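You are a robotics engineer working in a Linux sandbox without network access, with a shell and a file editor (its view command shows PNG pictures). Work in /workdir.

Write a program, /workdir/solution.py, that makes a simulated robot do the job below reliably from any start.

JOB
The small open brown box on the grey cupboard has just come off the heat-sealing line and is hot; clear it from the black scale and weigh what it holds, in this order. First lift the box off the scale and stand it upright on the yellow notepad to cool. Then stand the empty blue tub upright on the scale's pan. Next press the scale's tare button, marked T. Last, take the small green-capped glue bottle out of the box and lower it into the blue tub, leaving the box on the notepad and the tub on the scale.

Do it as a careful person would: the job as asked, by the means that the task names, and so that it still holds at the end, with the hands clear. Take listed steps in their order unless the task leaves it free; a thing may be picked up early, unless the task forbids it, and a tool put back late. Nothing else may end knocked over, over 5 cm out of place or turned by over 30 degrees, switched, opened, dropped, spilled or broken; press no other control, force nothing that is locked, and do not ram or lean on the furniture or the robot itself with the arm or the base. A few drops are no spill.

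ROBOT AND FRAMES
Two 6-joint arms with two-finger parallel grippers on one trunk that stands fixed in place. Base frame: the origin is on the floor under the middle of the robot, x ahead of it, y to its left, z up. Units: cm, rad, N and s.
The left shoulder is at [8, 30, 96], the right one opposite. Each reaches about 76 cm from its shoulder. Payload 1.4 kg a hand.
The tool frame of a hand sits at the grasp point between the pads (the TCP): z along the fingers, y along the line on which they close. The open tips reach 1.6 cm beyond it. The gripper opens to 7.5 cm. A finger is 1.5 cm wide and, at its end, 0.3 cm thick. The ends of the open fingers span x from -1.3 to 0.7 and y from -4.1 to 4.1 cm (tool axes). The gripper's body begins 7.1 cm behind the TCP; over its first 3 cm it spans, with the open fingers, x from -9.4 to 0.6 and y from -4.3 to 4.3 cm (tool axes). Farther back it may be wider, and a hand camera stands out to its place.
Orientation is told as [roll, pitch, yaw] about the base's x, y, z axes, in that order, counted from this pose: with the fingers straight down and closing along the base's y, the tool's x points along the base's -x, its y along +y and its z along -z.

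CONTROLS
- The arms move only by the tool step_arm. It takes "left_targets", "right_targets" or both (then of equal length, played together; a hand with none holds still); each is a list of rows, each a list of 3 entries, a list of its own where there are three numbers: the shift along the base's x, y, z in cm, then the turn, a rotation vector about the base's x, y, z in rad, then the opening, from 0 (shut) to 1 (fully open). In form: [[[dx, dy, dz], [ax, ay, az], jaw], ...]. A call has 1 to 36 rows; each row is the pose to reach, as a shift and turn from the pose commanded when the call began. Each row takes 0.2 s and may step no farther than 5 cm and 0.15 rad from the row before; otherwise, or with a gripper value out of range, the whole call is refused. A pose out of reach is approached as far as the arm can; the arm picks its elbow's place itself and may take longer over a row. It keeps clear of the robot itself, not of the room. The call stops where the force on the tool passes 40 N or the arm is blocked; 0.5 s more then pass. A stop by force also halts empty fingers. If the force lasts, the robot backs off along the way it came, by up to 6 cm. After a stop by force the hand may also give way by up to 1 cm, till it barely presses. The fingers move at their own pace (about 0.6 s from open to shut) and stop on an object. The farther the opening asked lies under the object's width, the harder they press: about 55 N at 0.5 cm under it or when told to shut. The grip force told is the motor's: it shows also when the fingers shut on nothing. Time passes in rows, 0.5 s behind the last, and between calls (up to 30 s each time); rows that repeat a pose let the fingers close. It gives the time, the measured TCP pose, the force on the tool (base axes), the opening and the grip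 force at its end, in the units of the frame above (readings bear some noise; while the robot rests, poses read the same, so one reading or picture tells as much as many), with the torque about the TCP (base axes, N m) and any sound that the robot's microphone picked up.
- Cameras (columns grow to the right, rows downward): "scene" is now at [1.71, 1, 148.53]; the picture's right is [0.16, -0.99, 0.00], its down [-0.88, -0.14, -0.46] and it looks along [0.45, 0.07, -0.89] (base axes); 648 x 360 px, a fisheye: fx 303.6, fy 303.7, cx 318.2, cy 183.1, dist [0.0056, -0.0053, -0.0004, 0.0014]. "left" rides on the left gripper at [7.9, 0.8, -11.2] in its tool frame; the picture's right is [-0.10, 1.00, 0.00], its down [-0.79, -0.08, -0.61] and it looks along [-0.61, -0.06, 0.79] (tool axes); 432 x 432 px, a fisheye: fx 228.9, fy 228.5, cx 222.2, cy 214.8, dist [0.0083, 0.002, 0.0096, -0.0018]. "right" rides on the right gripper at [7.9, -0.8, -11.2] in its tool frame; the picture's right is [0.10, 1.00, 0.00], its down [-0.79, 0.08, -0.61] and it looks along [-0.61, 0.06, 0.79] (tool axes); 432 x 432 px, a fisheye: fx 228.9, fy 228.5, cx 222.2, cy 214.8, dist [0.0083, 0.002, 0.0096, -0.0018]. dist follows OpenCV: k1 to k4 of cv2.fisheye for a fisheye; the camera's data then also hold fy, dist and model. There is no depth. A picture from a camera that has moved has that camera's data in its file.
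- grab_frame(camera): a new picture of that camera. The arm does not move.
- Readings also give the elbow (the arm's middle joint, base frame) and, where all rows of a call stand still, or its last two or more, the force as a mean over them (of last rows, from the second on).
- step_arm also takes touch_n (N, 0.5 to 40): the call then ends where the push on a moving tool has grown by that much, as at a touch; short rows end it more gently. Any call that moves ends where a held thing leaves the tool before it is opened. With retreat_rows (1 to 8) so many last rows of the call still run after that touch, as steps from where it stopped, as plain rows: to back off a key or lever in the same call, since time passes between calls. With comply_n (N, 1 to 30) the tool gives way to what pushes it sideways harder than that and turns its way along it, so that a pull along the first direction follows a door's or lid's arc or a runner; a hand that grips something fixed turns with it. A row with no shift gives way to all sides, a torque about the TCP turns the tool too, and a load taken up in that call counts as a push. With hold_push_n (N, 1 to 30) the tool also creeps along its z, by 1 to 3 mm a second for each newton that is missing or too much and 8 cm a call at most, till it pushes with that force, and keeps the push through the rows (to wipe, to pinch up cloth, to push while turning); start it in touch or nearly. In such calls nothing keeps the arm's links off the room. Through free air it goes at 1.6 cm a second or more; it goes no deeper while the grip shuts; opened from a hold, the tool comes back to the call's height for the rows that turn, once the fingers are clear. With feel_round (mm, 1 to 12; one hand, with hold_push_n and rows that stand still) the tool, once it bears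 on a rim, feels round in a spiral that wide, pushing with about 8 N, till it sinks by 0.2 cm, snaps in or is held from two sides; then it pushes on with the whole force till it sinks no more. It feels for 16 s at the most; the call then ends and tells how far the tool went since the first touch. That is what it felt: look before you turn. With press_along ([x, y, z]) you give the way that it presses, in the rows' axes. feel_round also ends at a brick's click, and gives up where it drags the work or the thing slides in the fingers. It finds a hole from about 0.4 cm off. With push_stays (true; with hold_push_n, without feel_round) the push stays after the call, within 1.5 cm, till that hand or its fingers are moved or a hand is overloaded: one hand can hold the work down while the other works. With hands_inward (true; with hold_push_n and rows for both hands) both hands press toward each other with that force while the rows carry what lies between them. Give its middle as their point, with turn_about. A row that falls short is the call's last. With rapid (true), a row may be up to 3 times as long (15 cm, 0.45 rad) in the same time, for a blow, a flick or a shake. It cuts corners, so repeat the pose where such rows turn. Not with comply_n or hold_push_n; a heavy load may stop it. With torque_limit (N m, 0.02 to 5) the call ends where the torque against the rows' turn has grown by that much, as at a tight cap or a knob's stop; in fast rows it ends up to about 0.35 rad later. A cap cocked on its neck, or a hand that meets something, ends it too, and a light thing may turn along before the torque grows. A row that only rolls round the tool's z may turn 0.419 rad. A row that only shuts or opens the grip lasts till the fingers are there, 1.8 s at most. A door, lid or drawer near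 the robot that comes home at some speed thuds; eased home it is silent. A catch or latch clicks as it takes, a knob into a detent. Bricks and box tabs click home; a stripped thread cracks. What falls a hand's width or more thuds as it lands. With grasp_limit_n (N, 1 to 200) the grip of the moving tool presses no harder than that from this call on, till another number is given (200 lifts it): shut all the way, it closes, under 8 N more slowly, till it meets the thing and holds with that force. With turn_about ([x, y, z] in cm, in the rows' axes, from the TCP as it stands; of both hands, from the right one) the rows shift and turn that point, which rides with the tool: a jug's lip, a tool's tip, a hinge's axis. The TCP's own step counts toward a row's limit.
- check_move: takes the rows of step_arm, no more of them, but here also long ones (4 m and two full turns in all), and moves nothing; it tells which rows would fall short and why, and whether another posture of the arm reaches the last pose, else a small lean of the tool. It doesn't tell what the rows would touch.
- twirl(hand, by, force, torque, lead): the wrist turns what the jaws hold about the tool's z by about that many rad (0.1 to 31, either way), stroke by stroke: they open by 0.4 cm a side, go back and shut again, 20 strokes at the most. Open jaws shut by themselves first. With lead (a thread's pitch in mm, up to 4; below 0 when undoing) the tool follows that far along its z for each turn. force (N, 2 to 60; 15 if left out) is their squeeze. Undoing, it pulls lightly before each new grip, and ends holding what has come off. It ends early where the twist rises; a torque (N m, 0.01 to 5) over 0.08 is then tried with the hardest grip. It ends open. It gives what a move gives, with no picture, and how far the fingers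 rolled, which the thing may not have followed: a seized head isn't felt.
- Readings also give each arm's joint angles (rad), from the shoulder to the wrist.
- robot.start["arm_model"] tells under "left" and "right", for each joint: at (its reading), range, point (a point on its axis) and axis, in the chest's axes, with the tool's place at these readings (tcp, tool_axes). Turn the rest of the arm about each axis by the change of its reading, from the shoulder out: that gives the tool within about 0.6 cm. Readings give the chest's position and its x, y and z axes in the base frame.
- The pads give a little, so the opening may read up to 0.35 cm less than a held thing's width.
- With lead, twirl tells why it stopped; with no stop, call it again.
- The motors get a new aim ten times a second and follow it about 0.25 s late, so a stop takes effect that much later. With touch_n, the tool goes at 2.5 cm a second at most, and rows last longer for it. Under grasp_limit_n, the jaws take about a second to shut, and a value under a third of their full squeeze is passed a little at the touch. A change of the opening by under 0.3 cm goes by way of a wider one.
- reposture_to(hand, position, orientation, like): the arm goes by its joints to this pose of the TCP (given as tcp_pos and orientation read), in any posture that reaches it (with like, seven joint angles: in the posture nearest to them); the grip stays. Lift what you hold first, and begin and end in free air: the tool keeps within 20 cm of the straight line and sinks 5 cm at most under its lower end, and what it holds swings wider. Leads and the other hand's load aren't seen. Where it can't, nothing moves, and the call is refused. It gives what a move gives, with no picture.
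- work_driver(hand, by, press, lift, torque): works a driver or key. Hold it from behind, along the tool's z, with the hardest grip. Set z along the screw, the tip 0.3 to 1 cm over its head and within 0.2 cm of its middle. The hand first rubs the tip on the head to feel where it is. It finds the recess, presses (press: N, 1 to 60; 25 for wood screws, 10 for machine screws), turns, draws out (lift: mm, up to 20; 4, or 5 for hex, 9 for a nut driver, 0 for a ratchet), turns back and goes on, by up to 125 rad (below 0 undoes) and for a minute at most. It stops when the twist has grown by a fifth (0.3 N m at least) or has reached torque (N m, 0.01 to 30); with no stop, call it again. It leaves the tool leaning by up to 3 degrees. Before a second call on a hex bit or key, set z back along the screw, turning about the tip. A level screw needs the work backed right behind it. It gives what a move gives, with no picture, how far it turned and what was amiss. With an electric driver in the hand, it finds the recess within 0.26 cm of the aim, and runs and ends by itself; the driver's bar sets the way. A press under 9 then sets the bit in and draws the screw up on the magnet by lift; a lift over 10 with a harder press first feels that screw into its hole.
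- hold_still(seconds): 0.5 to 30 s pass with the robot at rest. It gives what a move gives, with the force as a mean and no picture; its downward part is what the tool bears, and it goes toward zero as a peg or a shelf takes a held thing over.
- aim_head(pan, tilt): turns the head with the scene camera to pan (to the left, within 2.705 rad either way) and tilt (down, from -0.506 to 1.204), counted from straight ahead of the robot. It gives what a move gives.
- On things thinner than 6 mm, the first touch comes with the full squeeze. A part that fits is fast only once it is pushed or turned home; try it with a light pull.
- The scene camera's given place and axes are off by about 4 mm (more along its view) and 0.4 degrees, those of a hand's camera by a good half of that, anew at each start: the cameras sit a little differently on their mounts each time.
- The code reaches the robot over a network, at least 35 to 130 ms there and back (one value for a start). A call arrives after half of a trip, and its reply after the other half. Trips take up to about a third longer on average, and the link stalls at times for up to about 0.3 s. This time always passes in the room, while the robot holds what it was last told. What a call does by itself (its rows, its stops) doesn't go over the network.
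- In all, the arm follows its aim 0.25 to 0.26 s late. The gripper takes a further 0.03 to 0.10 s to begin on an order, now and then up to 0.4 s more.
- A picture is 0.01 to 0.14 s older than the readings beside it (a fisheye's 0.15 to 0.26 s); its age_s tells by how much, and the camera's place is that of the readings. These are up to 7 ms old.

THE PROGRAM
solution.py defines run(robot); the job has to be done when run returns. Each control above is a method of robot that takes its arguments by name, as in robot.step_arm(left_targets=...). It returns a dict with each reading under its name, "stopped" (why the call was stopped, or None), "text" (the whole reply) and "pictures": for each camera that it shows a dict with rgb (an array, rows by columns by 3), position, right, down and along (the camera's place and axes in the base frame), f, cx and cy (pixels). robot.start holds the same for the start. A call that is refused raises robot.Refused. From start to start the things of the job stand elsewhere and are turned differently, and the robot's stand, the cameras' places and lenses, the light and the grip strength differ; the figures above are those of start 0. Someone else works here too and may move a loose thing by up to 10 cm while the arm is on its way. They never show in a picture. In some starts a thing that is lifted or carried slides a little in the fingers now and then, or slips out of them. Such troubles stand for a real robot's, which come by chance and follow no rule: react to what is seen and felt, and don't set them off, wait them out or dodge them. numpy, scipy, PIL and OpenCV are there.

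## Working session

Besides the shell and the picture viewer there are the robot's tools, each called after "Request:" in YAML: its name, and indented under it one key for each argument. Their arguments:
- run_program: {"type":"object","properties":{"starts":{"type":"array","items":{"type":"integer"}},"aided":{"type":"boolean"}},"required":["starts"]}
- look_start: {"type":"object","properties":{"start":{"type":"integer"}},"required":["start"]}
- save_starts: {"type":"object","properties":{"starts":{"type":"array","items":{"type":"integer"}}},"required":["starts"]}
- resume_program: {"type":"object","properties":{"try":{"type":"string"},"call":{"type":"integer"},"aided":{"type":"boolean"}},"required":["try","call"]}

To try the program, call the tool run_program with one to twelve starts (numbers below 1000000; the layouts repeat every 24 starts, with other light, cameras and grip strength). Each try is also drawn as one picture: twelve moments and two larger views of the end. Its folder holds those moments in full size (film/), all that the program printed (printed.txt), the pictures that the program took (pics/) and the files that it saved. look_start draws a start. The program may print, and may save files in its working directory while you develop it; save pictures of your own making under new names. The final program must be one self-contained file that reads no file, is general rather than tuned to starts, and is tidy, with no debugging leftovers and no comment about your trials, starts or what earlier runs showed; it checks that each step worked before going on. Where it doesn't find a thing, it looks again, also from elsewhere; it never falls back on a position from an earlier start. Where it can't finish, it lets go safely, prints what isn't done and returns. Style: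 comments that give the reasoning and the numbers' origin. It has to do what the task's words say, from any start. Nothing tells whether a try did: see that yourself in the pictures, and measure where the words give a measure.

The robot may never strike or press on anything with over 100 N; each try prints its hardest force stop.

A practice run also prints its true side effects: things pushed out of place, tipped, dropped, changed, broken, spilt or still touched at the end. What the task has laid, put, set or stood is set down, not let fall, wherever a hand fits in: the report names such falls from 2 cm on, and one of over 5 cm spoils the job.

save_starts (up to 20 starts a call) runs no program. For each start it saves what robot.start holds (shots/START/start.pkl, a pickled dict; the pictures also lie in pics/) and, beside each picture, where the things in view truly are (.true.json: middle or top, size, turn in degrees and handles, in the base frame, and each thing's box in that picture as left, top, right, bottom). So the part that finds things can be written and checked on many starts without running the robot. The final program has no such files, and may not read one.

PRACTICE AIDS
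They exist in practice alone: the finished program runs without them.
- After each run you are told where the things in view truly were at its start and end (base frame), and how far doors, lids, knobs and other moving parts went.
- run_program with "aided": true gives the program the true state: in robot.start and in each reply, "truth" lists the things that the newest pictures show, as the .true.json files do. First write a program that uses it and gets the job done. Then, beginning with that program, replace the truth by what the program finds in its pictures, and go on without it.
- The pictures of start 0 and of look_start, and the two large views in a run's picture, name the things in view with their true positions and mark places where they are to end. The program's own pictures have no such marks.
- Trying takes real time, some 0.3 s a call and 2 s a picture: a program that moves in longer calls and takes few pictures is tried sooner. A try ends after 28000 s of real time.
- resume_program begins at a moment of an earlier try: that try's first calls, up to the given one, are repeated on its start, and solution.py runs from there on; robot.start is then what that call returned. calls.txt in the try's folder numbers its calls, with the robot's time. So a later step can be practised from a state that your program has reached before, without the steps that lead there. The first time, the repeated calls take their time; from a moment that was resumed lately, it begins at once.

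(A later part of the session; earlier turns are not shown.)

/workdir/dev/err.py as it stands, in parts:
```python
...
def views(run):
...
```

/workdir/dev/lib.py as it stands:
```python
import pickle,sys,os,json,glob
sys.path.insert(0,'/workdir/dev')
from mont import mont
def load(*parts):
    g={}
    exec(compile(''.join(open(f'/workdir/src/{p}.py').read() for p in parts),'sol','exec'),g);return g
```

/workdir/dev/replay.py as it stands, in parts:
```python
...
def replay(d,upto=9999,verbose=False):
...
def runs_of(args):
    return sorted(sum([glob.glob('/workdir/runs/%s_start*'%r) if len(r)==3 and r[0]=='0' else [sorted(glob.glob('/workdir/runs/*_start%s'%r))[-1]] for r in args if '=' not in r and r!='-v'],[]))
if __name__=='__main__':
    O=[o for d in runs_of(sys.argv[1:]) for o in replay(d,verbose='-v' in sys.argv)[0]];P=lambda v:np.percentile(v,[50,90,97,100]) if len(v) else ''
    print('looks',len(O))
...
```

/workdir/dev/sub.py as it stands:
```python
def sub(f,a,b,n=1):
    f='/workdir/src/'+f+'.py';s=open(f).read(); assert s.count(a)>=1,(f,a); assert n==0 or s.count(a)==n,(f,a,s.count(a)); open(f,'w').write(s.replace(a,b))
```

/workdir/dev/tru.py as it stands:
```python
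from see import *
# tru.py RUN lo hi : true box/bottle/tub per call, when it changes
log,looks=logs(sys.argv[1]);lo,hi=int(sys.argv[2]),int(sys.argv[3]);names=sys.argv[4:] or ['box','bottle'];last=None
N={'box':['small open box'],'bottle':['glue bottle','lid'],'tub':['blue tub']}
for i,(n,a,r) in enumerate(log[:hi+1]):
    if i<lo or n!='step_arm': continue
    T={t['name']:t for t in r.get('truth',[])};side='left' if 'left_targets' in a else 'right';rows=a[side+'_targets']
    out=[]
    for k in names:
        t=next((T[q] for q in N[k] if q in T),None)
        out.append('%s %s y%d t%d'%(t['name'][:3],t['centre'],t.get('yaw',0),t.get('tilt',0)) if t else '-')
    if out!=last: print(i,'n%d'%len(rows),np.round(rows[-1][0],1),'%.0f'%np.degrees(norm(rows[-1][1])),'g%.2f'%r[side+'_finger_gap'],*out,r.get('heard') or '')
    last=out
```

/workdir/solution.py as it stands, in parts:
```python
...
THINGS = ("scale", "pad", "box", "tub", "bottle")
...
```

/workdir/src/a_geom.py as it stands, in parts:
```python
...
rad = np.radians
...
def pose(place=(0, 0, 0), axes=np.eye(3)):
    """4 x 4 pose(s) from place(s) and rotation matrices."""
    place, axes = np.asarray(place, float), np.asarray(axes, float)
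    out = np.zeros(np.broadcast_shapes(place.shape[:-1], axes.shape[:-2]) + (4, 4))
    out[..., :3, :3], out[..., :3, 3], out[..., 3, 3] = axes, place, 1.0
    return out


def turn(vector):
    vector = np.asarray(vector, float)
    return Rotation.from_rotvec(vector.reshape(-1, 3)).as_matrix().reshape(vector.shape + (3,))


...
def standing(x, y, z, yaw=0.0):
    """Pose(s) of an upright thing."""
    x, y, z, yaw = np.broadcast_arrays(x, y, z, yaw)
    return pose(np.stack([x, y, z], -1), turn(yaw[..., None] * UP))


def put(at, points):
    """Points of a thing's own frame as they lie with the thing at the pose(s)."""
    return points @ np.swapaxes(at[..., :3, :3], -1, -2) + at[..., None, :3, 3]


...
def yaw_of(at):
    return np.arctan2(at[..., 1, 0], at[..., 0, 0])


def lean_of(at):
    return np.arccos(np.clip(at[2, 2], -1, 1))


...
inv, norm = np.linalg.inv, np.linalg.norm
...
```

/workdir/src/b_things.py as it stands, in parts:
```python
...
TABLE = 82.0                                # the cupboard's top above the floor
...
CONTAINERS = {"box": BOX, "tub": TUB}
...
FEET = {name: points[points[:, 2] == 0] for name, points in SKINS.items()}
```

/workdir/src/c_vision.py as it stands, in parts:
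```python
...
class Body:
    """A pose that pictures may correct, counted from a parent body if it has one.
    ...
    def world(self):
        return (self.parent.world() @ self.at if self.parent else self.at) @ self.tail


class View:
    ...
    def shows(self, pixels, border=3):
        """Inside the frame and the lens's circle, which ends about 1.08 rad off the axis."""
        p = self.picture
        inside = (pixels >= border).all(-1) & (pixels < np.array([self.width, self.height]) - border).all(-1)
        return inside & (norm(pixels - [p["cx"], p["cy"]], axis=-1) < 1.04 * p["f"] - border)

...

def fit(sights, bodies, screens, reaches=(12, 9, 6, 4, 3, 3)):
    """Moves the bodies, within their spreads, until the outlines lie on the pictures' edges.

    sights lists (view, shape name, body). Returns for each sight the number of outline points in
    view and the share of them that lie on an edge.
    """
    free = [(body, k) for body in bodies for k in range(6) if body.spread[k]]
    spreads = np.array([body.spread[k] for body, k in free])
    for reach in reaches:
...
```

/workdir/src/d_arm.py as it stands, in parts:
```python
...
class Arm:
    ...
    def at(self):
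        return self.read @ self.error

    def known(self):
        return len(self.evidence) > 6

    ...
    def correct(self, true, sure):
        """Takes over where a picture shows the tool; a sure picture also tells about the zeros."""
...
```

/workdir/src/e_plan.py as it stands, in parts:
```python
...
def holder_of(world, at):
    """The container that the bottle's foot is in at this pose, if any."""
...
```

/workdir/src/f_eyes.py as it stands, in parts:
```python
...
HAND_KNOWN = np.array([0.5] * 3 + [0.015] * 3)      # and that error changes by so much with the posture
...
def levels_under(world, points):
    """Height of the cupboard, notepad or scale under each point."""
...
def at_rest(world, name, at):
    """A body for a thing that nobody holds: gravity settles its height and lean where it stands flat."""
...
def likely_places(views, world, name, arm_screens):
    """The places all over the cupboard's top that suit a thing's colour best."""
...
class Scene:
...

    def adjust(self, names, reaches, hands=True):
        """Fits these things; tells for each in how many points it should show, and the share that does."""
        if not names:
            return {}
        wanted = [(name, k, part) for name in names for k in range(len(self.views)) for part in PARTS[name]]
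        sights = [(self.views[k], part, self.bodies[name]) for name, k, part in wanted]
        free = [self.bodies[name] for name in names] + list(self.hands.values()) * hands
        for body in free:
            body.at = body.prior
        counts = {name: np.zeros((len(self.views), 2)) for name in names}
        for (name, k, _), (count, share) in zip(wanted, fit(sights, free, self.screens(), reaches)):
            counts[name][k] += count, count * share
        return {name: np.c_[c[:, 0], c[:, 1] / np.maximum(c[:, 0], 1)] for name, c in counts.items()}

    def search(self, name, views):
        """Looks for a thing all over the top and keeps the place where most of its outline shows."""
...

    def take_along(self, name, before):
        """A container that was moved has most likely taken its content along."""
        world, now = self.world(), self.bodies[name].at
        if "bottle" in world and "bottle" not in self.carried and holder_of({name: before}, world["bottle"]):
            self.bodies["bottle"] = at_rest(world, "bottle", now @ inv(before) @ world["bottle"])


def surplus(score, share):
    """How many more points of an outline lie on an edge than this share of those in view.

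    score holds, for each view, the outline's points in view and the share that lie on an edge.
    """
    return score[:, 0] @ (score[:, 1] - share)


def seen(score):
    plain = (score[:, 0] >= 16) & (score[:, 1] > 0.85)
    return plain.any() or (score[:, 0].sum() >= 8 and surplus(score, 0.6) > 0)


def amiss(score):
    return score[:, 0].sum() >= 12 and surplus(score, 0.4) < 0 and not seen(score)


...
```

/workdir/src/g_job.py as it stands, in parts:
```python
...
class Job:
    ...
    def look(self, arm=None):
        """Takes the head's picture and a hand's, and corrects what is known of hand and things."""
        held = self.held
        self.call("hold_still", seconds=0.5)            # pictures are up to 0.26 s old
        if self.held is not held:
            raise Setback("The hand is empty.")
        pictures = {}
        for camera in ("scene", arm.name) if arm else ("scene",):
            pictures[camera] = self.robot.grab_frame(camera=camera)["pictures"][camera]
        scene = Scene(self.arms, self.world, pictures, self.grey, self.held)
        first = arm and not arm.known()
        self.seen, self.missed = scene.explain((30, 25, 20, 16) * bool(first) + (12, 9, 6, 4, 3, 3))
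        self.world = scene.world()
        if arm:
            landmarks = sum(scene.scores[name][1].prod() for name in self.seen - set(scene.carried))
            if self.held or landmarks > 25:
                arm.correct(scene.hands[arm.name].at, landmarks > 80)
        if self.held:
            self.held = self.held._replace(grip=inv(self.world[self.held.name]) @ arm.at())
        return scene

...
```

View /workdir/dev/z.png

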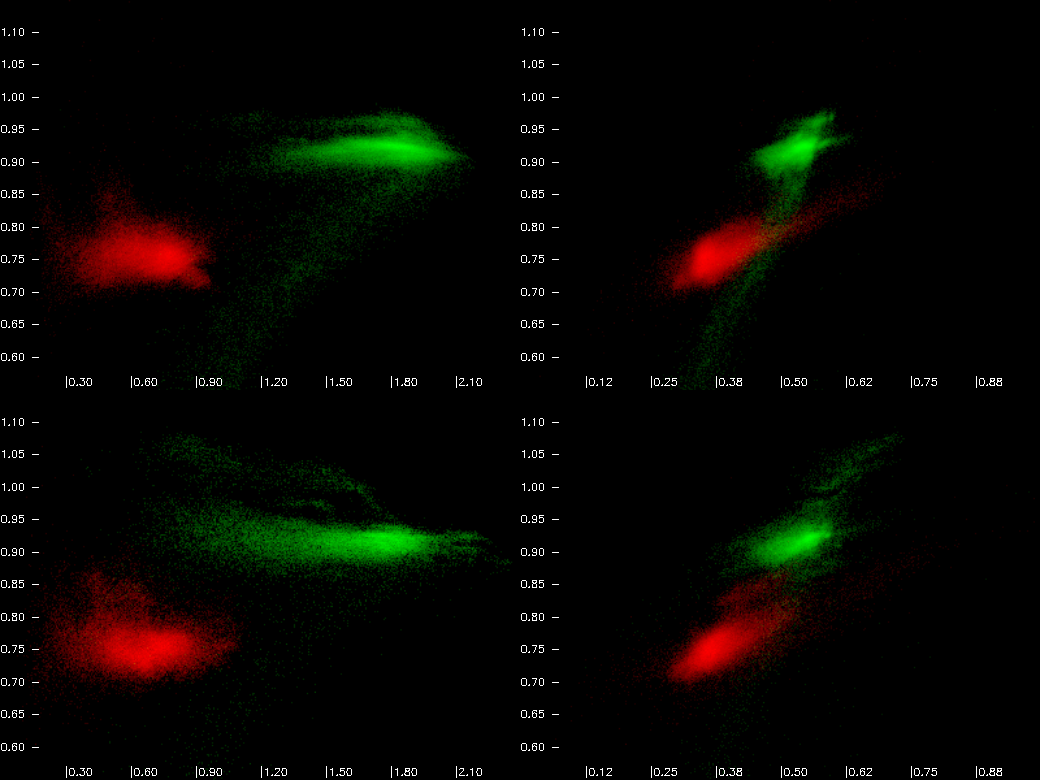

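```bash
cd /workdir/dev; export OMP_NUM_THREADS=1; python3 - <<'E'
from sub import sub
sub('c_vision','''        pad = cv2.morphologyEx((yellow | red).astype(np.uint8), cv2.MORPH_CLOSE, np.ones((5, 5))) > 0
        brown = (b < 0.62 * r - 0.01) & (g < 0.88 * r) & (g > 0.5 * r) & (b < 0.85 * g) & ~pad
''','''        pad = cv2.morphologyEx((yellow & (r > 0.8) | red).astype(np.uint8), cv2.MORPH_CLOSE, np.ones((5, 5))) > 0
        brown = (b < 0.66 * r - 0.01) & (g < 0.9 * r) & (g > 0.5 * r) & (b < 0.85 * g) & ~pad
''')
sub('c_vision','''            "pad": pad,
''','''            "pad": pad | yellow,                    # in the shade, paper and card look alike
''')
sub('f_eyes','''            self.bodies[name] = at_rest(world, name, place)
            self.adjust([name], (9, 6, 4, 3), hands=False)
            self.bodies[name] = at_rest(world, name, self.bodies[name].at)
            score = self.adjust([name], (4, 3), hands=False)[name]
''','''            for reaches in ((12, 9, 6, 4), (9, 6, 4), (6, 4, 3)):
                self.bodies[name] = at_rest(world, name, place)
                score = self.adjust([name], reaches, hands=False)[name]
                place = self.bodies[name].at
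''')
sub('f_eyes','''                self.search(name, self.views[:1])
''','''                self.search(name, self.views[:1])
        if "bottle" not in self.bodies and "box" in self.bodies:        # the task says that it is in there
            self.bodies["bottle"] = at_rest(self.world(), "bottle", self.bodies["box"].at)
''')
E
(time python3 replay.py 012 013) > r1.txt 2>&1 & (python3 replay.py 012 013 ANCHOR=0.4 "ZEROS_OFF=np.ones(6)*1e-5" "HAND_KNOWN=np.array([.4]*3+[.02]*3)" > r0.txt 2>&1); wait; cat r0.txt r1.txt
```

```text
looks 902
box rest [0.3  0.6  0.68 1.2 ] held [0.31 0.95 2.14 2.75]
tub rest [0.23 0.51 0.7  1.31] held [0.32 0.65 1.2  1.22]
pad rest [0.33 0.54 0.65 1.02] held 
scale rest [0.16 0.44 0.67 1.17] held 
bottle rest [0.3  0.67 1.78 2.72] held [0.29 0.55 0.66 1.07]
box-bottle [0.21 0.65 1.46 5.46]
held-support [0.34 0.72 1.25 2.82]
lean err [0.43 1.35 2.15 4.21]
prior tilt [0.4  1.58 3.27 6.27]
post tilt [0.18 0.67 1.49 5.95]
missed [('1', 12, 'bottle'), ('1', 19, 'bottle'), ('10', 412, 'tub'), ('23', 90, 'bottle'), ('23', 95, 'bottle'), ('9', 278, 'bottle'), ('9', 282, 'bottle'), ('9', 286, 'bottle'), ('9', 290, 'bottle'), ('9', 294, 'bottle'), ('103', 240, 'tub'), ('106', 83, 'bottle')]
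unseen in survey [('23', 191, 'bottle'), ('9', 278, 'bottle'), ('9', 282, 'bottle'), ('9', 286, 'bottle'), ('9', 290, 'bottle'), ('9', 294, 'bottle'), ('106', 136, 'bottle'), ('106', 140, 'bottle'), ('106', 144, 'bottle'), ('106', 148, 'bottle'), ('106', 152, 'bottle'), ('107', 134, 'bottle')]
looks 902
box rest [0.29 0.65 0.97 1.51] held [0.27 0.79 1.06 1.38]
tub rest [0.21 0.5  0.67 0.81] held [0.36 0.67 0.88 0.94]
pad rest [0.33 0.53 0.63 0.84] held 
scale rest [0.14 0.41 0.59 2.45] held 
bottle rest [0.3  0.72 2.07 2.62] held [0.25 0.63 0.9  2.22]
box-bottle [0.17 0.46 1.56 5.43]
held-support [0.31 0.65 1.26 2.48]
lean err [ 0.41  1.19  2.05 14.55]
prior tilt [0.37 1.15 2.25 6.03]
post tilt [0.2  0.74 1.87 5.97]
missed [('1', 12, 'bottle'), ('1', 19, 'bottle'), ('10', 360, 'scale'), ('10', 418, 'scale'), ('18', 330, 'scale'), ('23', 90, 'bottle'), ('23', 95, 'bottle'), ('23', 104, 'bottle'), ('23', 225, 'bottle'), ('23', 230, 'bottle'), ('23', 235, 'bottle'), ('4', 26, 'bottle'), ('4', 31, 'bottle'), ('4', 36, 'bottle'), ('9', 278, 'bottle'), ('9', 282, 'bottle'), ('9', 286, 'bottle'), ('9', 290, 'bottle'), ('9', 294, 'bottle'), ('103', 240, 'tub'), ('104', 241, 'scale'), ('106', 83, 'bottle'), ('117', 19, 'bottle'), ('117', 26, 'bottle'), ('117', 31, 'box', 'bottle'), ('117', 36, 'box'), ('117', 43, 'box'), ('117', 168, 'bottle'), ('117', 173, 'bottle')]
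unseen in survey [('9', 278, 'bottle'), ('9', 282, 'bottle'), ('9', 286, 'bottle'), ('9', 290, 'bottle'), ('9', 294, 'bottle'), ('106', 136, 'bottle'), ('106', 140, 'bottle'), ('106', 144, 'bottle'), ('106', 148, 'bottle'), ('106', 152, 'bottle'), ('107', 134, 'bottle'), ('110', 135, 'bottle'), ('110', 161, 'bottle')]

real	8m49.699s
user	8m39.363s
sys	0m2.746s
```

```bash
cd /workdir/dev; export OMP_NUM_THREADS=1; python3 replay.py 117 -v | head -9 | cut -c1-220; python3 multi.py 117:12 117:19 117:19s 117:26 117:31 4:26
```

```text
7 None None sca[64:100] pad[103:98][-0.2 -0.2  0.4] box[37:94][ 0.8  0.4 -0.8] tub[38:100][-0.6 -0.2  0.4] bot[21:66][ 1.   0.2 -1. ] 
12 left None sca[64:100,52:98][-0.3 -0.2  0.4] pad[103:98,64:93][-0.2 -0.2  0.4] box[37:97,80:15][ 0.8  0.3 -0.8] tub[32:100,83:100][-0.6 -0.1  0.4] bot?[21:66,8:12][ 1.   0.2 -1. ] 
19 right None sca[55:100,54:98][-0.4 -0.2  0.4] pad[0:0,140:100][-0.2 -0.2  0.4] box[38:94,50:26][ 0.8  0.4 -0.8] tub[38:100,30:83][-0.6 -0.2  0.4] bot![21:66,21:4][ 1.   0.2 -1. ] 
26 left None sca[60:100,90:98][-0.4 -0.2  0.4] pad[103:98,84:89][-0.2 -0.2  0.4] box[30:96,109:11][ 0.8  0.3 -0.8] tub[0:0,66:100][-0.6 -0.1  0.4] bot![21:66,25:8][ 1.   0.2 -1. ] 
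31 left None sca?[13:100,10:0][-0.4 -0.2  0.4] pad[103:91,68:86][-0.1 -0.2  0.4] box![0:0,130:6][ 0.8  0.3 -0.8] tub[16:100,41:68][-0.7 -0.   0.4] bot![0:0,28:0][ 1.   0.2 -1. ] 
36 left None sca?[15:100,18:0][-0.4 -0.2  0.4] pad[103:97,43:95][-0.1 -0.2  0.4] tub[18:100,45:26][-0.6 -0.1  0.4] box![0:0,148:0][ 0.8  0.3 -0.8] bot?[0:0,0:0][ 1.   0.2 -1. ] 
43 left None sca[19:100,19:0][-0.4 -0.2  0.4] pad[103:98,18:83][-0.1 -0.2  0.4] tub[19:100,11:9][-0.6 -0.1  0.4] bot?[0:0,0:0][ 1.   0.2 -1. ] box![0:0,189:0][ 0.8  0.3 -0.8] 
49 left box sca[20:100,13:0][-0.4 -0.2  0.4] pad[103:91,32:100][-0.  -0.2  0.4] tub[15:100,7:0][-0.6 -0.1  0.4] bot?[0:0,0:0][ 0.9  0.2 -0.9] box?[0:0,184:0][ 0.6  0.4 -0.9] [16.5  2. ]
56 left box sca?[0:0,0:0][-0.4 -0.2  0.4] pad[53:84,17:0][ 0.  -0.2  0.4] tub[25:100,0:0][-0.6 -0.1  0.4] bot?[0:0,0:0][ 0.6 -0.9 -0.5] box?[21:76,182:0][ 0.7 -0.6 -0.3] [15.8  2. ]
117:12 sca[64:100,52:98] pad[103:98,64:93] box[37:97,80:15] tub[32:100,83:100] bot?[21:66,8:12]
117:19 sca[55:100,54:98] pad[0:0,140:100] box[38:94,50:26] tub[38:100,30:83] bot![21:66,21:4]
117:19s sca[55:100,54:98] pad[0:0,140:100] box[38:94,50:26] tub[38:100,30:83] bot![21:66,21:4]
117:26 sca[60:100,90:98] pad[103:98,84:89] box[30:96,109:11] tub[0:0,66:100] bot![21:66,25:8]
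117:31 sca?[13:100,10:0] pad[103:91,68:86] box![0:0,130:6] tub[16:100,41:68] bot![0:0,28:0]
4:26 sca[45:100,110:99] pad[0:0,83:98] box[25:88,81:50] tub[54:100,68:95] bot![0:0,35:28]
```

View /workdir/dev/z.png

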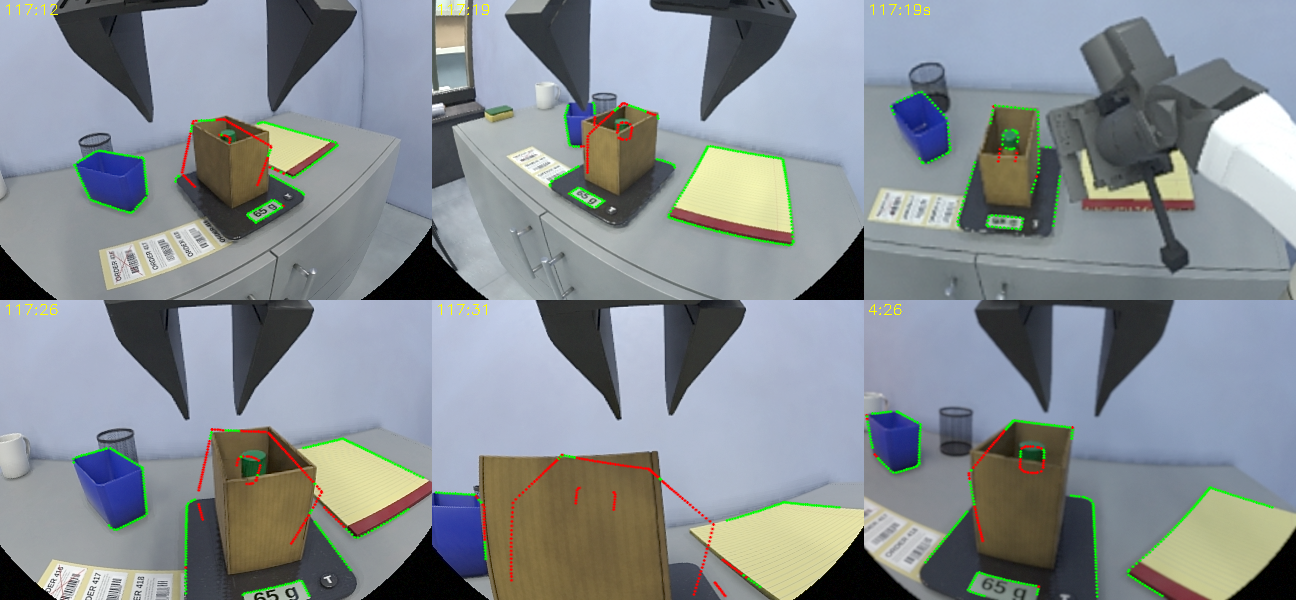

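```bash
cd /workdir/dev; export OMP_NUM_THREADS=1; python3 - <<'E'
from sub import sub
sub('f_eyes','''def at_rest(world, name, at):
    """A body for a thing that nobody holds: gravity settles its height and lean where it stands flat."""
    if name in ("pad", "scale"):
        return Body(standing(*at[:2, 3], TABLE, yaw_of(at)), [1, 1, 0, 0, 0, 0.1])
    holder = holder_of(world, at) if name == "bottle" else None
    levels = levels_under(world, put(at, FEET[name]))
    if holder:
        levels = np.array([world[holder][2, 3] + CONTAINERS[holder].floor])
    if np.ptp(levels) > 0 or lean_of(at) > rad(8):
        return Body(at, [1, 1, 0.5, 0.1, 0.1, 0.1])
    if name == "bottle":
        # A round thing has no yaw; its frame is laid along its container, away from the robot.
        yaw = (yaw_of(world[holder]) + np.pi / 2) % np.pi - np.pi / 2 if holder else 0.0
        return Body(standing(*at[:2, 3], levels[0], yaw), [0.5, 0.5, 0.05, 0, 0, 0])
    return Body(standing(*at[:2, 3], levels[0], yaw_of(at)), [1, 1, 0.05, 0.003, 0.003, 0.1])
''','''def at_rest(world, name, at):
    """A body for a thing that nobody holds: it stands flat on what is under its middle.

    Only where a higher edge props up one side of a container does the picture have to tell its lean.
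    """
    if name in ("pad", "scale"):
        return Body(standing(*at[:2, 3], TABLE, yaw_of(at)), [1, 1, 0, 0, 0, 0.1])
    level = levels_under(world, at[None, :3, 3])[0]
    if name == "bottle":
        # A round thing has no yaw; its frame is laid along its container, away from the robot.
        holder, yaw = holder_of(world, at), 0.0
        if holder:
            level = world[holder][2, 3] + CONTAINERS[holder].floor
            yaw = (yaw_of(world[holder]) + np.pi / 2) % np.pi - np.pi / 2
        return Body(standing(*at[:2, 3], level, yaw), [0.5, 0.5, 0.05, 0, 0, 0])
    step = levels_under(world, put(at, 0.9 * FEET[name])).max() - level
    lean = 0.003 + 0.06 * step
    return Body(standing(*at[:2, 3], level + step / 2, yaw_of(at)), [1, 1, 0.05, lean, lean, 0.1])
''')
sub('f_eyes','''        for body in self.bodies.values():
            body.spread *= ANCHOR if len(pictures) > 1 else 1      # glimpses past an arm count for less
''','''        if len(pictures) > 1:
            # Where a hand's picture disagrees, it is mostly the hand that is off, not the things.
            for body in self.bodies.values():
                body.spread *= [ANCHOR, ANCHOR, 1, 1, 1, ANCHOR]
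''')
sub('f_eyes','''        for place in likely_places(views, world, name, self.arm_screens):
''','''        for place in [kept.prior] * 1 + likely_places(views, world, name, self.arm_screens) if kept else likely_places(views, world, name, self.arm_screens):
''')
sub('f_eyes','''            if seen(score) and surplus(score, 0.72) > best:
                kept, best = self.bodies[name], surplus(score, 0.72)
''','''            if seen(score) and surplus(score, 0.65) > best:
                kept, best = self.bodies[name], surplus(score, 0.65)
''')
sub('f_eyes','''        missed = [name for name in THINGS if name in scores and name not in self.carried and amiss(scores[name])]
        if missed:
            self.adjust([name for name in scores if name not in missed], reaches)
            for name in list(missed):
                before = self.bodies[name].at = self.bodies[name].prior
                if self.search(name, self.views):
                    missed.remove(name)
                    self.take_along(name, before)
            scores.update(self.adjust([name for name in scores if name not in missed], reaches))
''','''        doubted = [name for name in THINGS if name in scores and name not in self.carried and surplus(scores[name], 0.7) < -3]
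        missed = []
        if doubted:
            self.adjust([name for name in scores if name not in doubted], reaches)
            for name in doubted:
                before = self.bodies[name].at = self.bodies[name].prior
                if self.search(name, self.views):
                    self.take_along(name, before)
                elif amiss(scores[name]):
                    missed.append(name)
            scores.update(self.adjust([name for name in scores if name not in missed], reaches))
''')
E
cat > rp.sh <<'E'
#!/bin/bash
# rp.sh RUNS... [NAME=value]: replay in two processes
export OMP_NUM_THREADS=1; cd /workdir/dev; python3 replay.py "$@"
E
chmod +x rp.sh; python3 - <<'E'
s=open('/workdir/dev/replay.py').read()
s=s.replace("""    O=[o for d in runs_of(sys.argv[1:]) for o in replay(d,verbose='-v' in sys.argv)[0]];""","""    import multiprocessing as mp
    with mp.Pool(1 if '-v' in sys.argv else 2) as p: O=sum(p.map(only_looks,runs_of(sys.argv[1:]),1),[])
    pickle.dump(O,open('/workdir/dev/replay.pkl','wb'))
    """).replace("if __name__","def only_looks(d): return replay(d,verbose='-v' in sys.argv)[0]\nif __name__")
open('/workdir/dev/replay.py','w').write(s)
E
time ./rp.sh 012 013
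```

```text
looks 902
box rest [0.25 0.43 0.48 0.8 ] held [0.26 0.63 1.11 2.19]
tub rest [0.2  0.38 0.58 3.37] held [0.33 0.48 0.63 0.79]
pad rest [0.28 0.52 0.64 2.38] held 
scale rest [ 0.11  0.28  0.73 46.16] held 
bottle rest [0.27 0.48 0.84 4.37] held [0.24 0.52 0.77 1.17]
box-bottle [0.14 0.39 1.21 5.44]
held-support [0.3  0.61 2.08 6.68]
lean err [0.35 1.03 1.46 2.46]
prior tilt [0.36 1.04 1.69 6.01]
post tilt [0.19 0.68 1.61 5.94]
missed [('18', 378, 'bottle'), ('23', 90, 'bottle'), ('23', 95, 'bottle'), ('23', 335, 'bottle'), ('9', 278, 'bottle'), ('9', 282, 'bottle'), ('9', 286, 'bottle'), ('9', 290, 'bottle'), ('9', 294, 'bottle'), ('106', 83, 'bottle'), ('107', 55, 'scale'), ('107', 81, 'bottle'), ('116', 193, 'tub')]
unseen in survey [('18', 378, 'bottle'), ('23', 335, 'bottle'), ('9', 278, 'bottle'), ('9', 282, 'bottle'), ('9', 286, 'bottle'), ('9', 290, 'bottle'), ('9', 294, 'bottle'), ('106', 136, 'bottle'), ('106', 144, 'bottle'), ('106', 148, 'bottle'), ('106', 152, 'bottle')]
real	5m33.986s
user	10m33.022s
sys	0m7.059s
```

```bash
cd /workdir/dev; export OMP_NUM_THREADS=1; cat > worst.py <<'E'
import pickle,numpy as np,sys
O=pickle.load(open('replay.pkl','rb'));lim=float(sys.argv[1]) if len(sys.argv)>1 else 1.0;last={}
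for o in O:
    bad=[n for n,e in o['E'].items() if np.linalg.norm(e)>lim]
    tilt=np.ndim(o['post']) and np.degrees(np.linalg.norm(o['post'][3:5]))>2.2
    key=(o['d'],tuple(bad),bool(tilt))
    if (bad or tilt) and key!=last: print(o['d'][9:],o['call'],o['arm'],o['held'],{n:o['E'][n].round(1).tolist() for n in bad},'TILT' if tilt else '',' '.join('%s[%s]'%(n[:3],','.join('%d:%d'%(p,100*q) for p,q in s)) for n,s in o['scores'].items()))
    last=key
E
python3 worst.py
```

```text
10 308 left None {'scale': [-3.6, 1.7, -0.0]}  pad[37:100,82:100] box[35:97,58:98] bot[0:0,51:94] sca[0:0,40:72] tub[0:0,36:63]
10 386 left None {'scale': [-1.7, -0.5, -0.0]}  pad[39:100,87:100] box[35:97,52:98] bot[0:0,51:82] sca[0:0,39:66] tub[0:0,51:45]
18 378 None None {'bottle': [4.2, -0.9, 0.6]}  pad[86:100] box[35:100] bot[20:0] tub[56:98] sca[59:100]
2 280 None None {'bottle': [-1.0, 0.2, 0.5]}  sca[37:91] pad[90:100] box[48:100] bot[20:85] tub[46:97]
23 19 right None {'pad': [1.5, 1.8, 0.0]}  sca[55:100,52:15] pad[0:0,98:100] box[38:89,73:41] tub[55:100,55:1] bot[15:100,11:0]
23 110 right box {'box': [-0.8, -0.2, 1.5]}  pad[0:0,0:0] sca[59:100,29:24] tub[55:100,0:0] bot[0:0,0:0] box[27:100,215:98]
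23 116 right box {'box': [-0.3, -1.3, 1.6], 'bottle': [0.4, -0.7, 1.8]} TILT pad[67:100,66:90] sca[64:100,17:35] tub[55:100,59:28] bot[0:0,0:0] box[23:26,221:93]
23 335 None None {'bottle': [-3.3, 1.5, 0.6]}  box[47:100] pad[94:98] tub[56:91] bot[15:0] sca[54:100]
3 171 left tub {} TILT sca[0:0,43:100] pad[92:100,55:85] box[45:100,52:100] tub[0:0,259:79] bot[14:100,0:0]
9 225 left None {'scale': [1.1, 1.7, -0.0]}  sca[0:0,9:100] pad[65:95,36:75] box[40:97,128:96] tub[0:0,31:100] bot[0:0,40:95]
103 116 left tub {'scale': [-6.6, 2.6, -0.0]}  pad[94:100,73:97] box[49:97,59:98] tub[0:0,179:84] bot[15:100,0:0] sca[0:0,46:78]
103 134 None None {'tub': [0.9, 0.2, -0.9]}  pad[93:100] box[49:100] tub[40:95] bot[15:100] sca[59:100]
103 235 left None {'scale': [0.8, 2.9, -0.0]}  pad[76:98,67:100] box[49:97,110:99] tub[0:0,42:47] bot[0:0,120:95] sca[0:0,18:83]
103 240 left None {'tub': [2.2, -2.5, 0.0], 'scale': [-1.3, 2.7, -0.0]}  pad[76:98,68:98] box[49:97,106:99] bot[0:0,119:96] sca[0:0,27:96] tub[6:0,88:75]
103 252 left bottle {'scale': [-1.3, 2.6, -0.0]}  pad[94:98,39:100] box[49:97,13:92] bot[6:50,118:97] sca[21:66,0:0] tub[32:100,86:100]
106 55 left box {'bottle': [-4.6, -1.9, 1.7]}  sca[0:0,35:100] pad[55:89,44:93] box[30:100,123:98] tub[41:97,0:0] bot[0:0,0:0]
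106 83 right None {'bottle': [-1.7, 0.3, 1.4]}  sca[85:100,34:100] pad[33:96,134:94] box[28:85,89:98] tub[42:100,0:0] bot[9:66,34:17]
107 55 left box {'bottle': [-2.3, -2.0, 1.4]}  sca[0:0,35:34] pad[51:78,48:100] box[33:66,121:99] tub[52:98,0:0] bot[0:0,0:0]
107 81 right None {'bottle': [-1.0, 0.3, 0.7]}  box[36:88,102:94] tub[52:100,0:0] sca[85:100,28:100] pad[8:50,67:91] bot[9:88,26:19]
108 64 left box {} TILT sca[0:0,0:0] pad[74:100,75:98] box[36:97,215:97] tub[53:100,0:0] bot[0:0,0:0]
110 112 left tub {'scale': [-3.4, 0.3, -0.0]}  sca[0:0,46:76] pad[94:100,113:87] box[52:100,0:0] tub[0:0,176:82] bot[15:100,0:0]
116 56 left box {} TILT sca[0:0,0:0] pad[48:100,61:95] box[36:100,208:99] tub[54:100,0:0] bot[0:0,0:0]
116 188 right None {'scale': [20.7, -41.3, -0.0]}  pad[77:98,39:97] box[25:96,185:99] bot[5:100,24:95] tub[61:98,53:100] sca[0:0,46:91]
116 193 right None {'tub': [-0.1, 0.0, -1.8], 'scale': [20.7, -41.3, -0.0]}  pad[75:98,42:97] box[23:95,181:100] bot[0:0,19:100] tub[60:36,37:8] sca[0:0,6:66]
116 214 right bottle {'tub': [1.6, 0.6, -1.8], 'scale': [20.7, -41.2, -0.0], 'bottle': [1.1, 0.4, -0.3]} TILT pad[18:88,41:100] box[0:0,98:86] bot[8:62,93:98] sca[0:0,0:0] tub[59:88,85:90]
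116 233 None None {'tub': [1.9, 0.6, -1.8]}  pad[78:97] box[49:93] bot[34:82] tub[37:83] sca[57:100]
116 250 left None {'scale': [2.8, 0.1, -0.0]}  pad[57:98,49:75] box[32:90,53:96] bot[0:0,108:95] sca[0:0,21:66] tub[0:0,56:67]
116 256 left None {'tub': [2.2, -2.2, 0.0], 'scale': [2.8, 0.1, -0.0]}  pad[57:98,45:73] box[32:87,51:98] bot[0:0,110:90] tub[7:0,79:82] sca[0:0,22:63]
117 49 left box {} TILT sca[13:100,40:100] pad[103:91,81:77] box[0:0,189:98] tub[15:100,0:0] bot[0:0,0:0]
```

```bash
cd /workdir/dev; export OMP_NUM_THREADS=1; python3 - <<'E'
from sub import sub
sub('f_eyes','''        for place in [kept.prior] * 1 + likely_places(views, world, name, self.arm_screens) if kept else likely_places(views, world, name, self.arm_screens):
''','''        for place in ([kept.prior] if kept else []) + likely_places(views, world, name, self.arm_screens):
''')
sub('f_eyes','''            if seen(score) and surplus(score, 0.65) > best:
                kept, best = self.bodies[name], surplus(score, 0.65)
''','''            if seen(score) and surplus(score, share) > best:
                kept, best = self.bodies[name], surplus(score, share)
''')
sub('f_eyes','def search(self, name, views):','def search(self, name, views, share=0.65):')
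sub('f_eyes','if self.search(name, self.views):','if self.search(name, self.views, 0.99):')
E
python3 multi.py 10:308 103:116 103:235 110:112 116:188 116:250
```

```text
10:308 pad[39:100,80:100] box[35:100,57:100] bot[0:0,49:93] sca?[0:0,33:45] tub[0:0,49:75]
103:116 pad[94:100,73:97] box[49:97,59:98] tub[0:0,179:84] bot[15:100,0:0] sca?[0:0,46:58]
103:235 pad[76:98,67:100] box[49:97,110:99] tub?[0:0,41:46] bot[0:0,120:95] sca![0:0,26:23]
110:112 sca![0:0,38:39] pad[94:100,113:87] box[52:100,0:0] tub[0:0,176:82] bot[15:100,0:0]
116:188 pad[77:98,59:96] box[25:96,185:99] bot[5:100,24:95] tub[61:98,49:100] sca[58:100,45:13]
116:250 pad[58:100,49:69] box[32:84,52:98] bot[0:0,110:93] tub?[0:0,35:51] sca?[0:0,30:56]
```

View /workdir/dev/z.png

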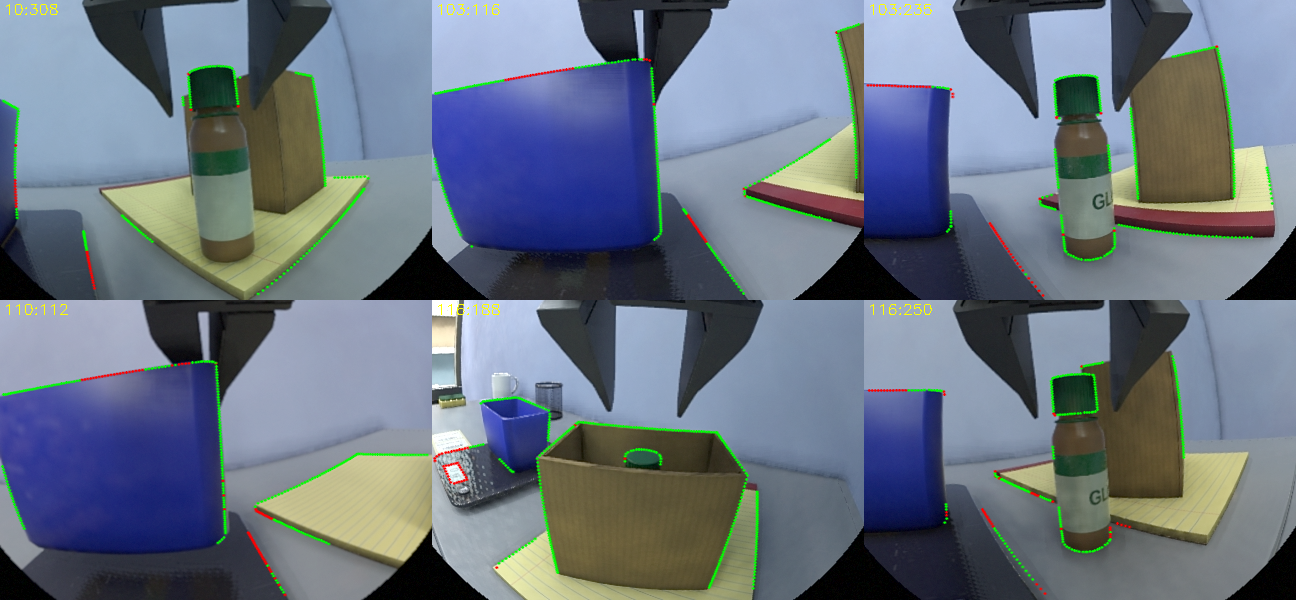

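```bash
cd /workdir/dev; export OMP_NUM_THREADS=1; python3 - <<'E'
from sub import sub
s=open('/workdir/src/f_eyes.py').read()
a=s.index('    def search(self, name, views');b=s.index('    def take_along(')
s=s[:a]+'''    def search(self, name, share):
        """Looks for a thing all over the top. A place counts if more than this share of its outline shows."""
        world, kept, most = self.world(), self.bodies.get(name), 0
        views = self.views[:1] if name == "scale" else self.views
        for place in ([kept.prior] if kept else []) + likely_places(views, world, name, self.arm_screens):
            for reaches in ((12, 9, 6, 4), (9, 6, 4), (6, 4, 3)):
                self.bodies[name] = at_rest(world, name, place)
                score = self.adjust([name], reaches, hands=False)[name][:len(views)]
                place = self.bodies[name].at
            if seen(score) and surplus(score, share) > most:
                kept, most = self.bodies[name], surplus(score, share)
        self.bodies.pop(name, None)
        if kept:
            self.bodies[name] = kept
        return most > 0

    def restart(self, body, starts, names, least):
        """Fits a body from each of these starts, and goes on from the best if its surplus is over least."""
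        best = body.prior
        for body.prior in starts:
            self.adjust(names, (25, 20, 16, 12, 9, 6, 4, 3), hands=body in self.hands.values())
            body.prior = body.at
            scores = self.adjust(names, (4, 3), hands=body in self.hands.values())
            total = sum(surplus(score, 0.6) for score in scores.values())
            if total > least:
                best, least = body.at, total
        body.prior = best

    def explain(self):
        """Fits everything and searches what is not where it was. Returns the things seen and missed."""
        for name in THINGS:
            if name not in self.bodies:
                self.search(name, 0.65)
        if "bottle" not in self.bodies and "box" in self.bodies:        # the task says that it is in there
            self.bodies["bottle"] = at_rest(self.world(), "bottle", self.bodies["box"].at)
        for hand in self.hands.values():
            if hand.spread[0] > HAND_KNOWN[0]:
                leans = itertools.product((0, 0.06, -0.06), repeat=2)
                self.restart(hand, [hand.prior @ pose(axes=turn([0, *lean])) for lean in leans], list(self.bodies), 0)
        scores = self.adjust(list(self.bodies))
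        for name in self.carried[:1]:
            # It may have sunk in the fingers or swung about the pinch. Only a much better fit counts,
            # since a sliver of outline suits almost any pose.
            if surplus(scores[name], 0.7) < 0:
                body, slides = self.bodies[name], itertools.product((0, 0.15, -0.15, 0.3, -0.3, 0.5, -0.5), (0, 0.7))
                starts = [pose(-sunk * body.tail[:3, 2], turn([0, swing, 0])) for swing, sunk in slides]
                self.restart(body, starts, [name], max(surplus(scores[name], 0.6), 0) + 15)
                scores = self.adjust(list(self.bodies))
        # From low down the glossy scale mirrors the window, so only the head's view can speak against it.
        against = {name: scores[name][:1 if name == "scale" else 2] for name in THINGS
                   if name in scores and name not in self.carried}
        doubted, missed = [name for name in against if surplus(against[name], 0.7) < -3], set()
        if doubted:
            self.adjust([name for name in scores if name not in doubted])
            for name in doubted:
                before = self.bodies[name].at = self.bodies[name].prior
                if self.search(name, 0.82 if len(self.views) > 1 else 0.7):
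                    self.take_along(name, before)
                elif amiss(against[name]):
                    missed.add(name)
            scores.update(self.adjust([name for name in scores if name not in missed]))
        self.scores = scores
        return {name for name in scores if seen(scores[name])} - missed, missed

'''+s[b:]
s=s.replace('def adjust(self, names, reaches, hands=True):','def adjust(self, names, reaches=(12, 9, 6, 4, 3, 3), hands=True):')
open('/workdir/src/f_eyes.py','w').write(s)
sub('c_vision','def fit(sights, bodies, screens, reaches=(12, 9, 6, 4, 3, 3)):','def fit(sights, bodies, screens, reaches):')
sub('g_job','''        first = arm and not arm.known()
        self.seen, self.missed = scene.explain((30, 25, 20, 16) * bool(first) + (12, 9, 6, 4, 3, 3))
        self.world = scene.world()
        if arm:
            landmarks = sum(scene.scores[name][1].prod() for name in self.seen - set(scene.carried))
            if self.held or landmarks > 25:
                arm.correct(scene.hands[arm.name].at, landmarks > 80)
''','''        self.seen, self.missed = scene.explain()
        self.world = scene.world()
        if arm:
            marks = np.array([[0, 0]] + [score[1] for name, score in scene.scores.items() if name not in scene.carried])
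            if self.held or surplus(marks, 0) > 25:
                arm.correct(scene.hands[arm.name].at, surplus(marks, 0.65) > 25)
''')
E
time ./rp.sh 012 013; python3 worst.py
```

```text
looks 902
box rest [0.25 0.43 0.52 0.9 ] held [0.26 0.6  0.88 1.18]
tub rest [0.19 0.34 0.48 7.27] held [0.33 0.51 0.62 0.79]
pad rest [0.29 0.52 0.63 0.84] held 
scale rest [0.11 0.25 0.38 0.56] held 
bottle rest [0.27 0.48 0.83 4.38] held [0.24 0.46 0.56 0.82]
box-bottle [0.14 0.39 1.78 5.43]
held-support [0.29 0.52 0.65 1.06]
lean err [0.35 0.97 1.31 1.59]
prior tilt [0.36 1.01 1.54 6.01]
post tilt [0.19 0.64 1.26 5.98]
missed [('10', 334, 'tub'), ('18', 378, 'bottle'), ('23', 335, 'bottle'), ('9', 278, 'bottle'), ('9', 282, 'bottle'), ('9', 286, 'bottle'), ('9', 290, 'bottle'), ('9', 294, 'bottle'), ('106', 83, 'bottle'), ('107', 81, 'bottle'), ('116', 90, 'tub')]
unseen in survey [('18', 378, 'bottle'), ('23', 335, 'bottle'), ('9', 278, 'bottle'), ('9', 282, 'bottle'), ('9', 286, 'bottle'), ('9', 290, 'bottle'), ('9', 294, 'bottle'), ('106', 136, 'bottle'), ('106', 140, 'bottle'), ('106', 144, 'bottle'), ('106', 148, 'bottle'), ('106', 152, 'bottle')]
18 378 None None {'bottle': [4.2, -0.9, 0.6]}  sca[59:100] pad[86:100] box[35:100] bot[20:0] tub[56:98]
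2 280 None None {'bottle': [-1.0, 0.2, 0.5]}  pad[90:100] box[48:100] bot[20:85] sca[37:91] tub[46:97]
23 116 right box {'bottle': [1.0, 0.8, 0.1]}  sca[64:100,14:0] pad[63:100,71:100] box[22:100,220:94] tub[55:100,60:100] bot[0:0,0:0]
23 335 None None {'bottle': [-3.3, 1.5, 0.6]}  sca[54:100] pad[94:98] box[47:100] tub[56:91] bot[15:0]
3 171 left tub {} TILT sca[0:0,43:100] pad[92:100,55:80] box[45:100,52:100] tub[0:0,259:79] bot[14:100,0:0]
106 55 left box {'box': [0.6, 0.1, 0.8], 'bottle': [-4.2, -1.9, 2.3]}  sca[0:0,41:41] pad[55:89,50:90] box[27:77,123:98] tub[41:97,0:0] bot[0:0,0:0]
106 60 left box {'bottle': [-4.3, -1.9, 2.0]}  sca[0:0,5:0] pad[49:85,25:92] box[28:89,123:97] tub[41:100,0:0] bot[0:0,0:0]
106 83 right None {'bottle': [-1.7, 0.3, 1.4]}  sca[85:100,34:100] pad[33:93,134:94] box[28:85,89:98] tub[42:100,0:0] bot[9:66,34:14]
107 55 left box {'box': [0.7, 0.0, 1.0], 'bottle': [-2.4, -2.0, 1.8]}  sca[0:0,35:34] pad[51:78,46:97] box[33:63,122:98] tub[52:98,0:0] bot[0:0,0:0]
107 81 right None {'bottle': [-1.0, 0.3, 0.7]}  sca[85:100,27:100] pad[7:42,67:92] box[35:60,101:96] tub[52:100,0:0] bot[8:75,24:20]
108 64 left box {} TILT sca[0:0,0:0] pad[74:100,75:98] box[35:97,215:97] tub[53:100,0:0] bot[0:0,0:0]
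115 121 left tub {} TILT sca[11:100,63:100] pad[99:100,10:100] box[51:100,0:0] bot[16:100,0:0] tub[0:0,288:72]
116 56 left box {} TILT sca[0:0,0:0] pad[48:100,61:95] box[36:100,208:99] tub[54:100,0:0] bot[0:0,0:0]
116 90 left None {'tub': [-2.1, 7.0, -0.0]}  sca[82:97,0:0] pad[86:100,0:0] box[49:95,0:0] tub[27:11,182:24] bot[12:100,0:0]
117 49 left box {} TILT sca[13:100,40:100] pad[103:91,81:77] box[0:0,189:98] tub[15:100,0:0] bot[0:0,0:0]
real	7m35.344s
user	14m25.176s
sys	0m3.308s
```

```bash
cd /workdir/dev; export OMP_NUM_THREADS=1; python3 tru.py 18 355 378 bottle tub | cut -c1-170; python3 tru.py 23 309 335 bottle tub| cut -c1-170; python3 tru.py 9 258 280 bottle tub| cut -c1-170
```

```text
357 n3 [-0.5  0.5 -0. ] 0 g2.49 glu [64.6, 12.3, 100.0] y38 t1 blu [65.5, 12.0, 88.2] y88 t0 
358 n31 [-0.2  0.  -3. ] 16 g2.50 glu [66.0, 12.1, 97.4] y40 t15 blu [65.5, 12.0, 88.2] y88 t0 
359 n9 [-0.1 -0.1 -2.7] 0 g2.50 glu [65.9, 12.2, 96.3] y40 t17 blu [65.5, 12.0, 88.2] y88 t0 
360 n12 [ 0.1 -0.1 -3.9] 0 g2.50 glu [66.0, 12.1, 92.3] y40 t17 blu [65.6, 12.0, 88.2] y88 t0 
361 n6 [-0.   0.  -1.7] 0 g2.50 glu [66.0, 12.1, 90.5] y40 t16 blu [65.8, 12.0, 88.2] y88 t0 
365 n2 [ 0.3 -0.2  0. ] 0 g2.50 glu [66.0, 12.1, 89.9] y40 t16 blu [65.8, 12.0, 88.2] y88 t0 
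366 n2 [ 0.3 -0.2  0. ] 0 g2.50 glu [66.4, 12.0, 89.9] y40 t16 blu [66.1, 12.0, 88.2] y88 t0 
367 n4 [-0.  -0.  -0.4] 1 g2.50 glu [66.3, 11.9, 89.6] y39 t15 blu [66.1, 12.0, 88.2] y88 t0 
368 n3 [-0.  -0.  -0.4] 0 g2.50 glu [66.4, 11.9, 89.6] y39 t16 blu [66.1, 12.0, 88.2] y88 t0 
369 n3 [-0.   0.  -0.4] 0 g2.50 glu [66.5, 11.8, 89.6] y39 t16 blu [66.3, 11.9, 88.2] y88 t0 
371 n12 [0 0 0] 0 g5.00 glu [65.7, 12.0, 89.4] y42 t27 blu [66.2, 11.9, 88.2] y88 t0 
309 n22 [ 3.8 22.3  9.7] 20 g2.56 glu [62.3, 15.6, 105.4] y-50 t11 blu [64.5, 16.6, 88.2] y86 t0 
310 n6 [ 0.2  0.7 -5.4] 0 g2.56 glu [62.4, 16.6, 99.2] y-50 t12 blu [64.5, 16.6, 88.2] y86 t0 
314 n2 [ 0.1  0.2 -0. ] 0 g2.56 glu [62.4, 16.8, 99.2] y-50 t12 blu [64.5, 16.6, 88.2] y86 t0 
315 n7 [ 0.3 -0.  -2. ] 1 g2.56 glu [62.6, 16.8, 98.5] y-50 t12 blu [64.5, 16.6, 88.2] y86 t0 
316 n11 [ 0.3  0.  -3.7] 1 g2.56 glu [62.9, 16.8, 95.3] y-50 t12 blu [63.8, 16.6, 88.2] y86 t0 
317 n9 [ 0.1 -0.  -2.9] 1 g2.56 glu [63.1, 16.8, 92.6] y-50 t12 blu [63.8, 16.6, 88.2] y87 t0 
318 n7 [-0. -0. -2.] 0 g2.56 glu [63.0, 16.8, 90.5] y-50 t13 blu [63.5, 16.6, 88.2] y87 t0 
322 n4 [-0.8 -0.3  0. ] 0 g2.56 glu [62.6, 16.9, 89.6] y-50 t13 blu [63.1, 16.7, 88.2] y88 t0 
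323 n3 [-0.5 -0.2  0. ] 0 g2.56 glu [62.3, 16.8, 89.6] y-50 t13 blu [62.7, 16.6, 88.2] y88 t0 
324 n6 [-0.  -0.  -0.4] 3 g2.56 glu [62.2, 16.7, 89.6] y-49 t13 blu [62.7, 16.6, 88.2] y88 t0 
325 n3 [-0.   0.  -0.4] 0 g2.56 glu [62.3, 16.7, 89.6] y-49 t12 blu [62.7, 16.6, 88.2] y88 t0 
326 n3 [0.  0.  0.7] 0 g2.56 glu [62.3, 16.6, 89.6] y-49 t12 blu [62.7, 16.6, 88.2] y88 t0 
327 n12 [0 0 0] 0 g4.98 glu [63.3, 16.2, 89.5] y-45 t28 blu [62.8, 16.6, 88.2] y88 t0 
261 n4 [-1.1  0.1 -0. ] 0 g2.50 glu [63.8, 19.1, 89.5] y18 t1 blu [65.0, 18.4, 88.2] y85 t0 
262 n3 [-0.4  0.   0. ] 0 g2.50 glu [63.5, 19.1, 89.5] y18 t0 blu [64.9, 18.4, 88.2] y85 t0 
263 n26 [ 0.  -0.  -0.2] 13 g2.50 glu [62.7, 19.6, 90.2] y19 t12 blu [63.3, 18.7, 88.2] y88 t0 
264 n26 [ 0.  -0.  -0.2] 13 g2.50 glu [61.9, 19.8, 90.2] y21 t25 blu [61.7, 18.8, 88.2] y93 t0 
265 n3 [-0.1 -0.1 -0.4] 0 g2.50 glu [62.1, 19.8, 90.1] y22 t24 blu [61.9, 18.9, 88.3] y93 t2 
266 n3 [-0.2 -0.1 -0.4] 0 g2.50 glu [62.3, 19.8, 89.8] y22 t24 blu [62.1, 18.9, 88.4] y93 t4 
267 n3 [-0.2 -0.1 -0.4] 0 g2.50 glu [62.2, 19.8, 89.8] y22 t24 blu [62.1, 18.9, 88.4] y93 t3 
268 n3 [-0.  -0.  -0.4] 0 g2.50 glu [62.3, 19.8, 89.7] y22 t23 blu [62.2, 18.9, 88.4] y93 t3 
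269 n3 [0.  0.  0.7] 0 g2.50 glu [62.1, 19.8, 89.7] y22 t23 blu [62.1, 18.9, 88.4] y93 t3 
270 n12 [0 0 0] 0 g5.03 glu [62.7, 19.3, 88.9] y39 t43 blu [62.6, 18.8, 88.2] y103 t0 
271 n3 [-0.4  0.1  1. ] 0 g5.03 glu [62.6, 19.6, 88.6] y32 t51 blu [62.6, 18.8, 88.2] y103 t0 
272 n4 [-0.3  0.1  2.1] 0 g5.03 glu [62.3, 19.0, 85.8] y29 t90 blu [62.6, 18.8, 88.2] y103 t0 
```

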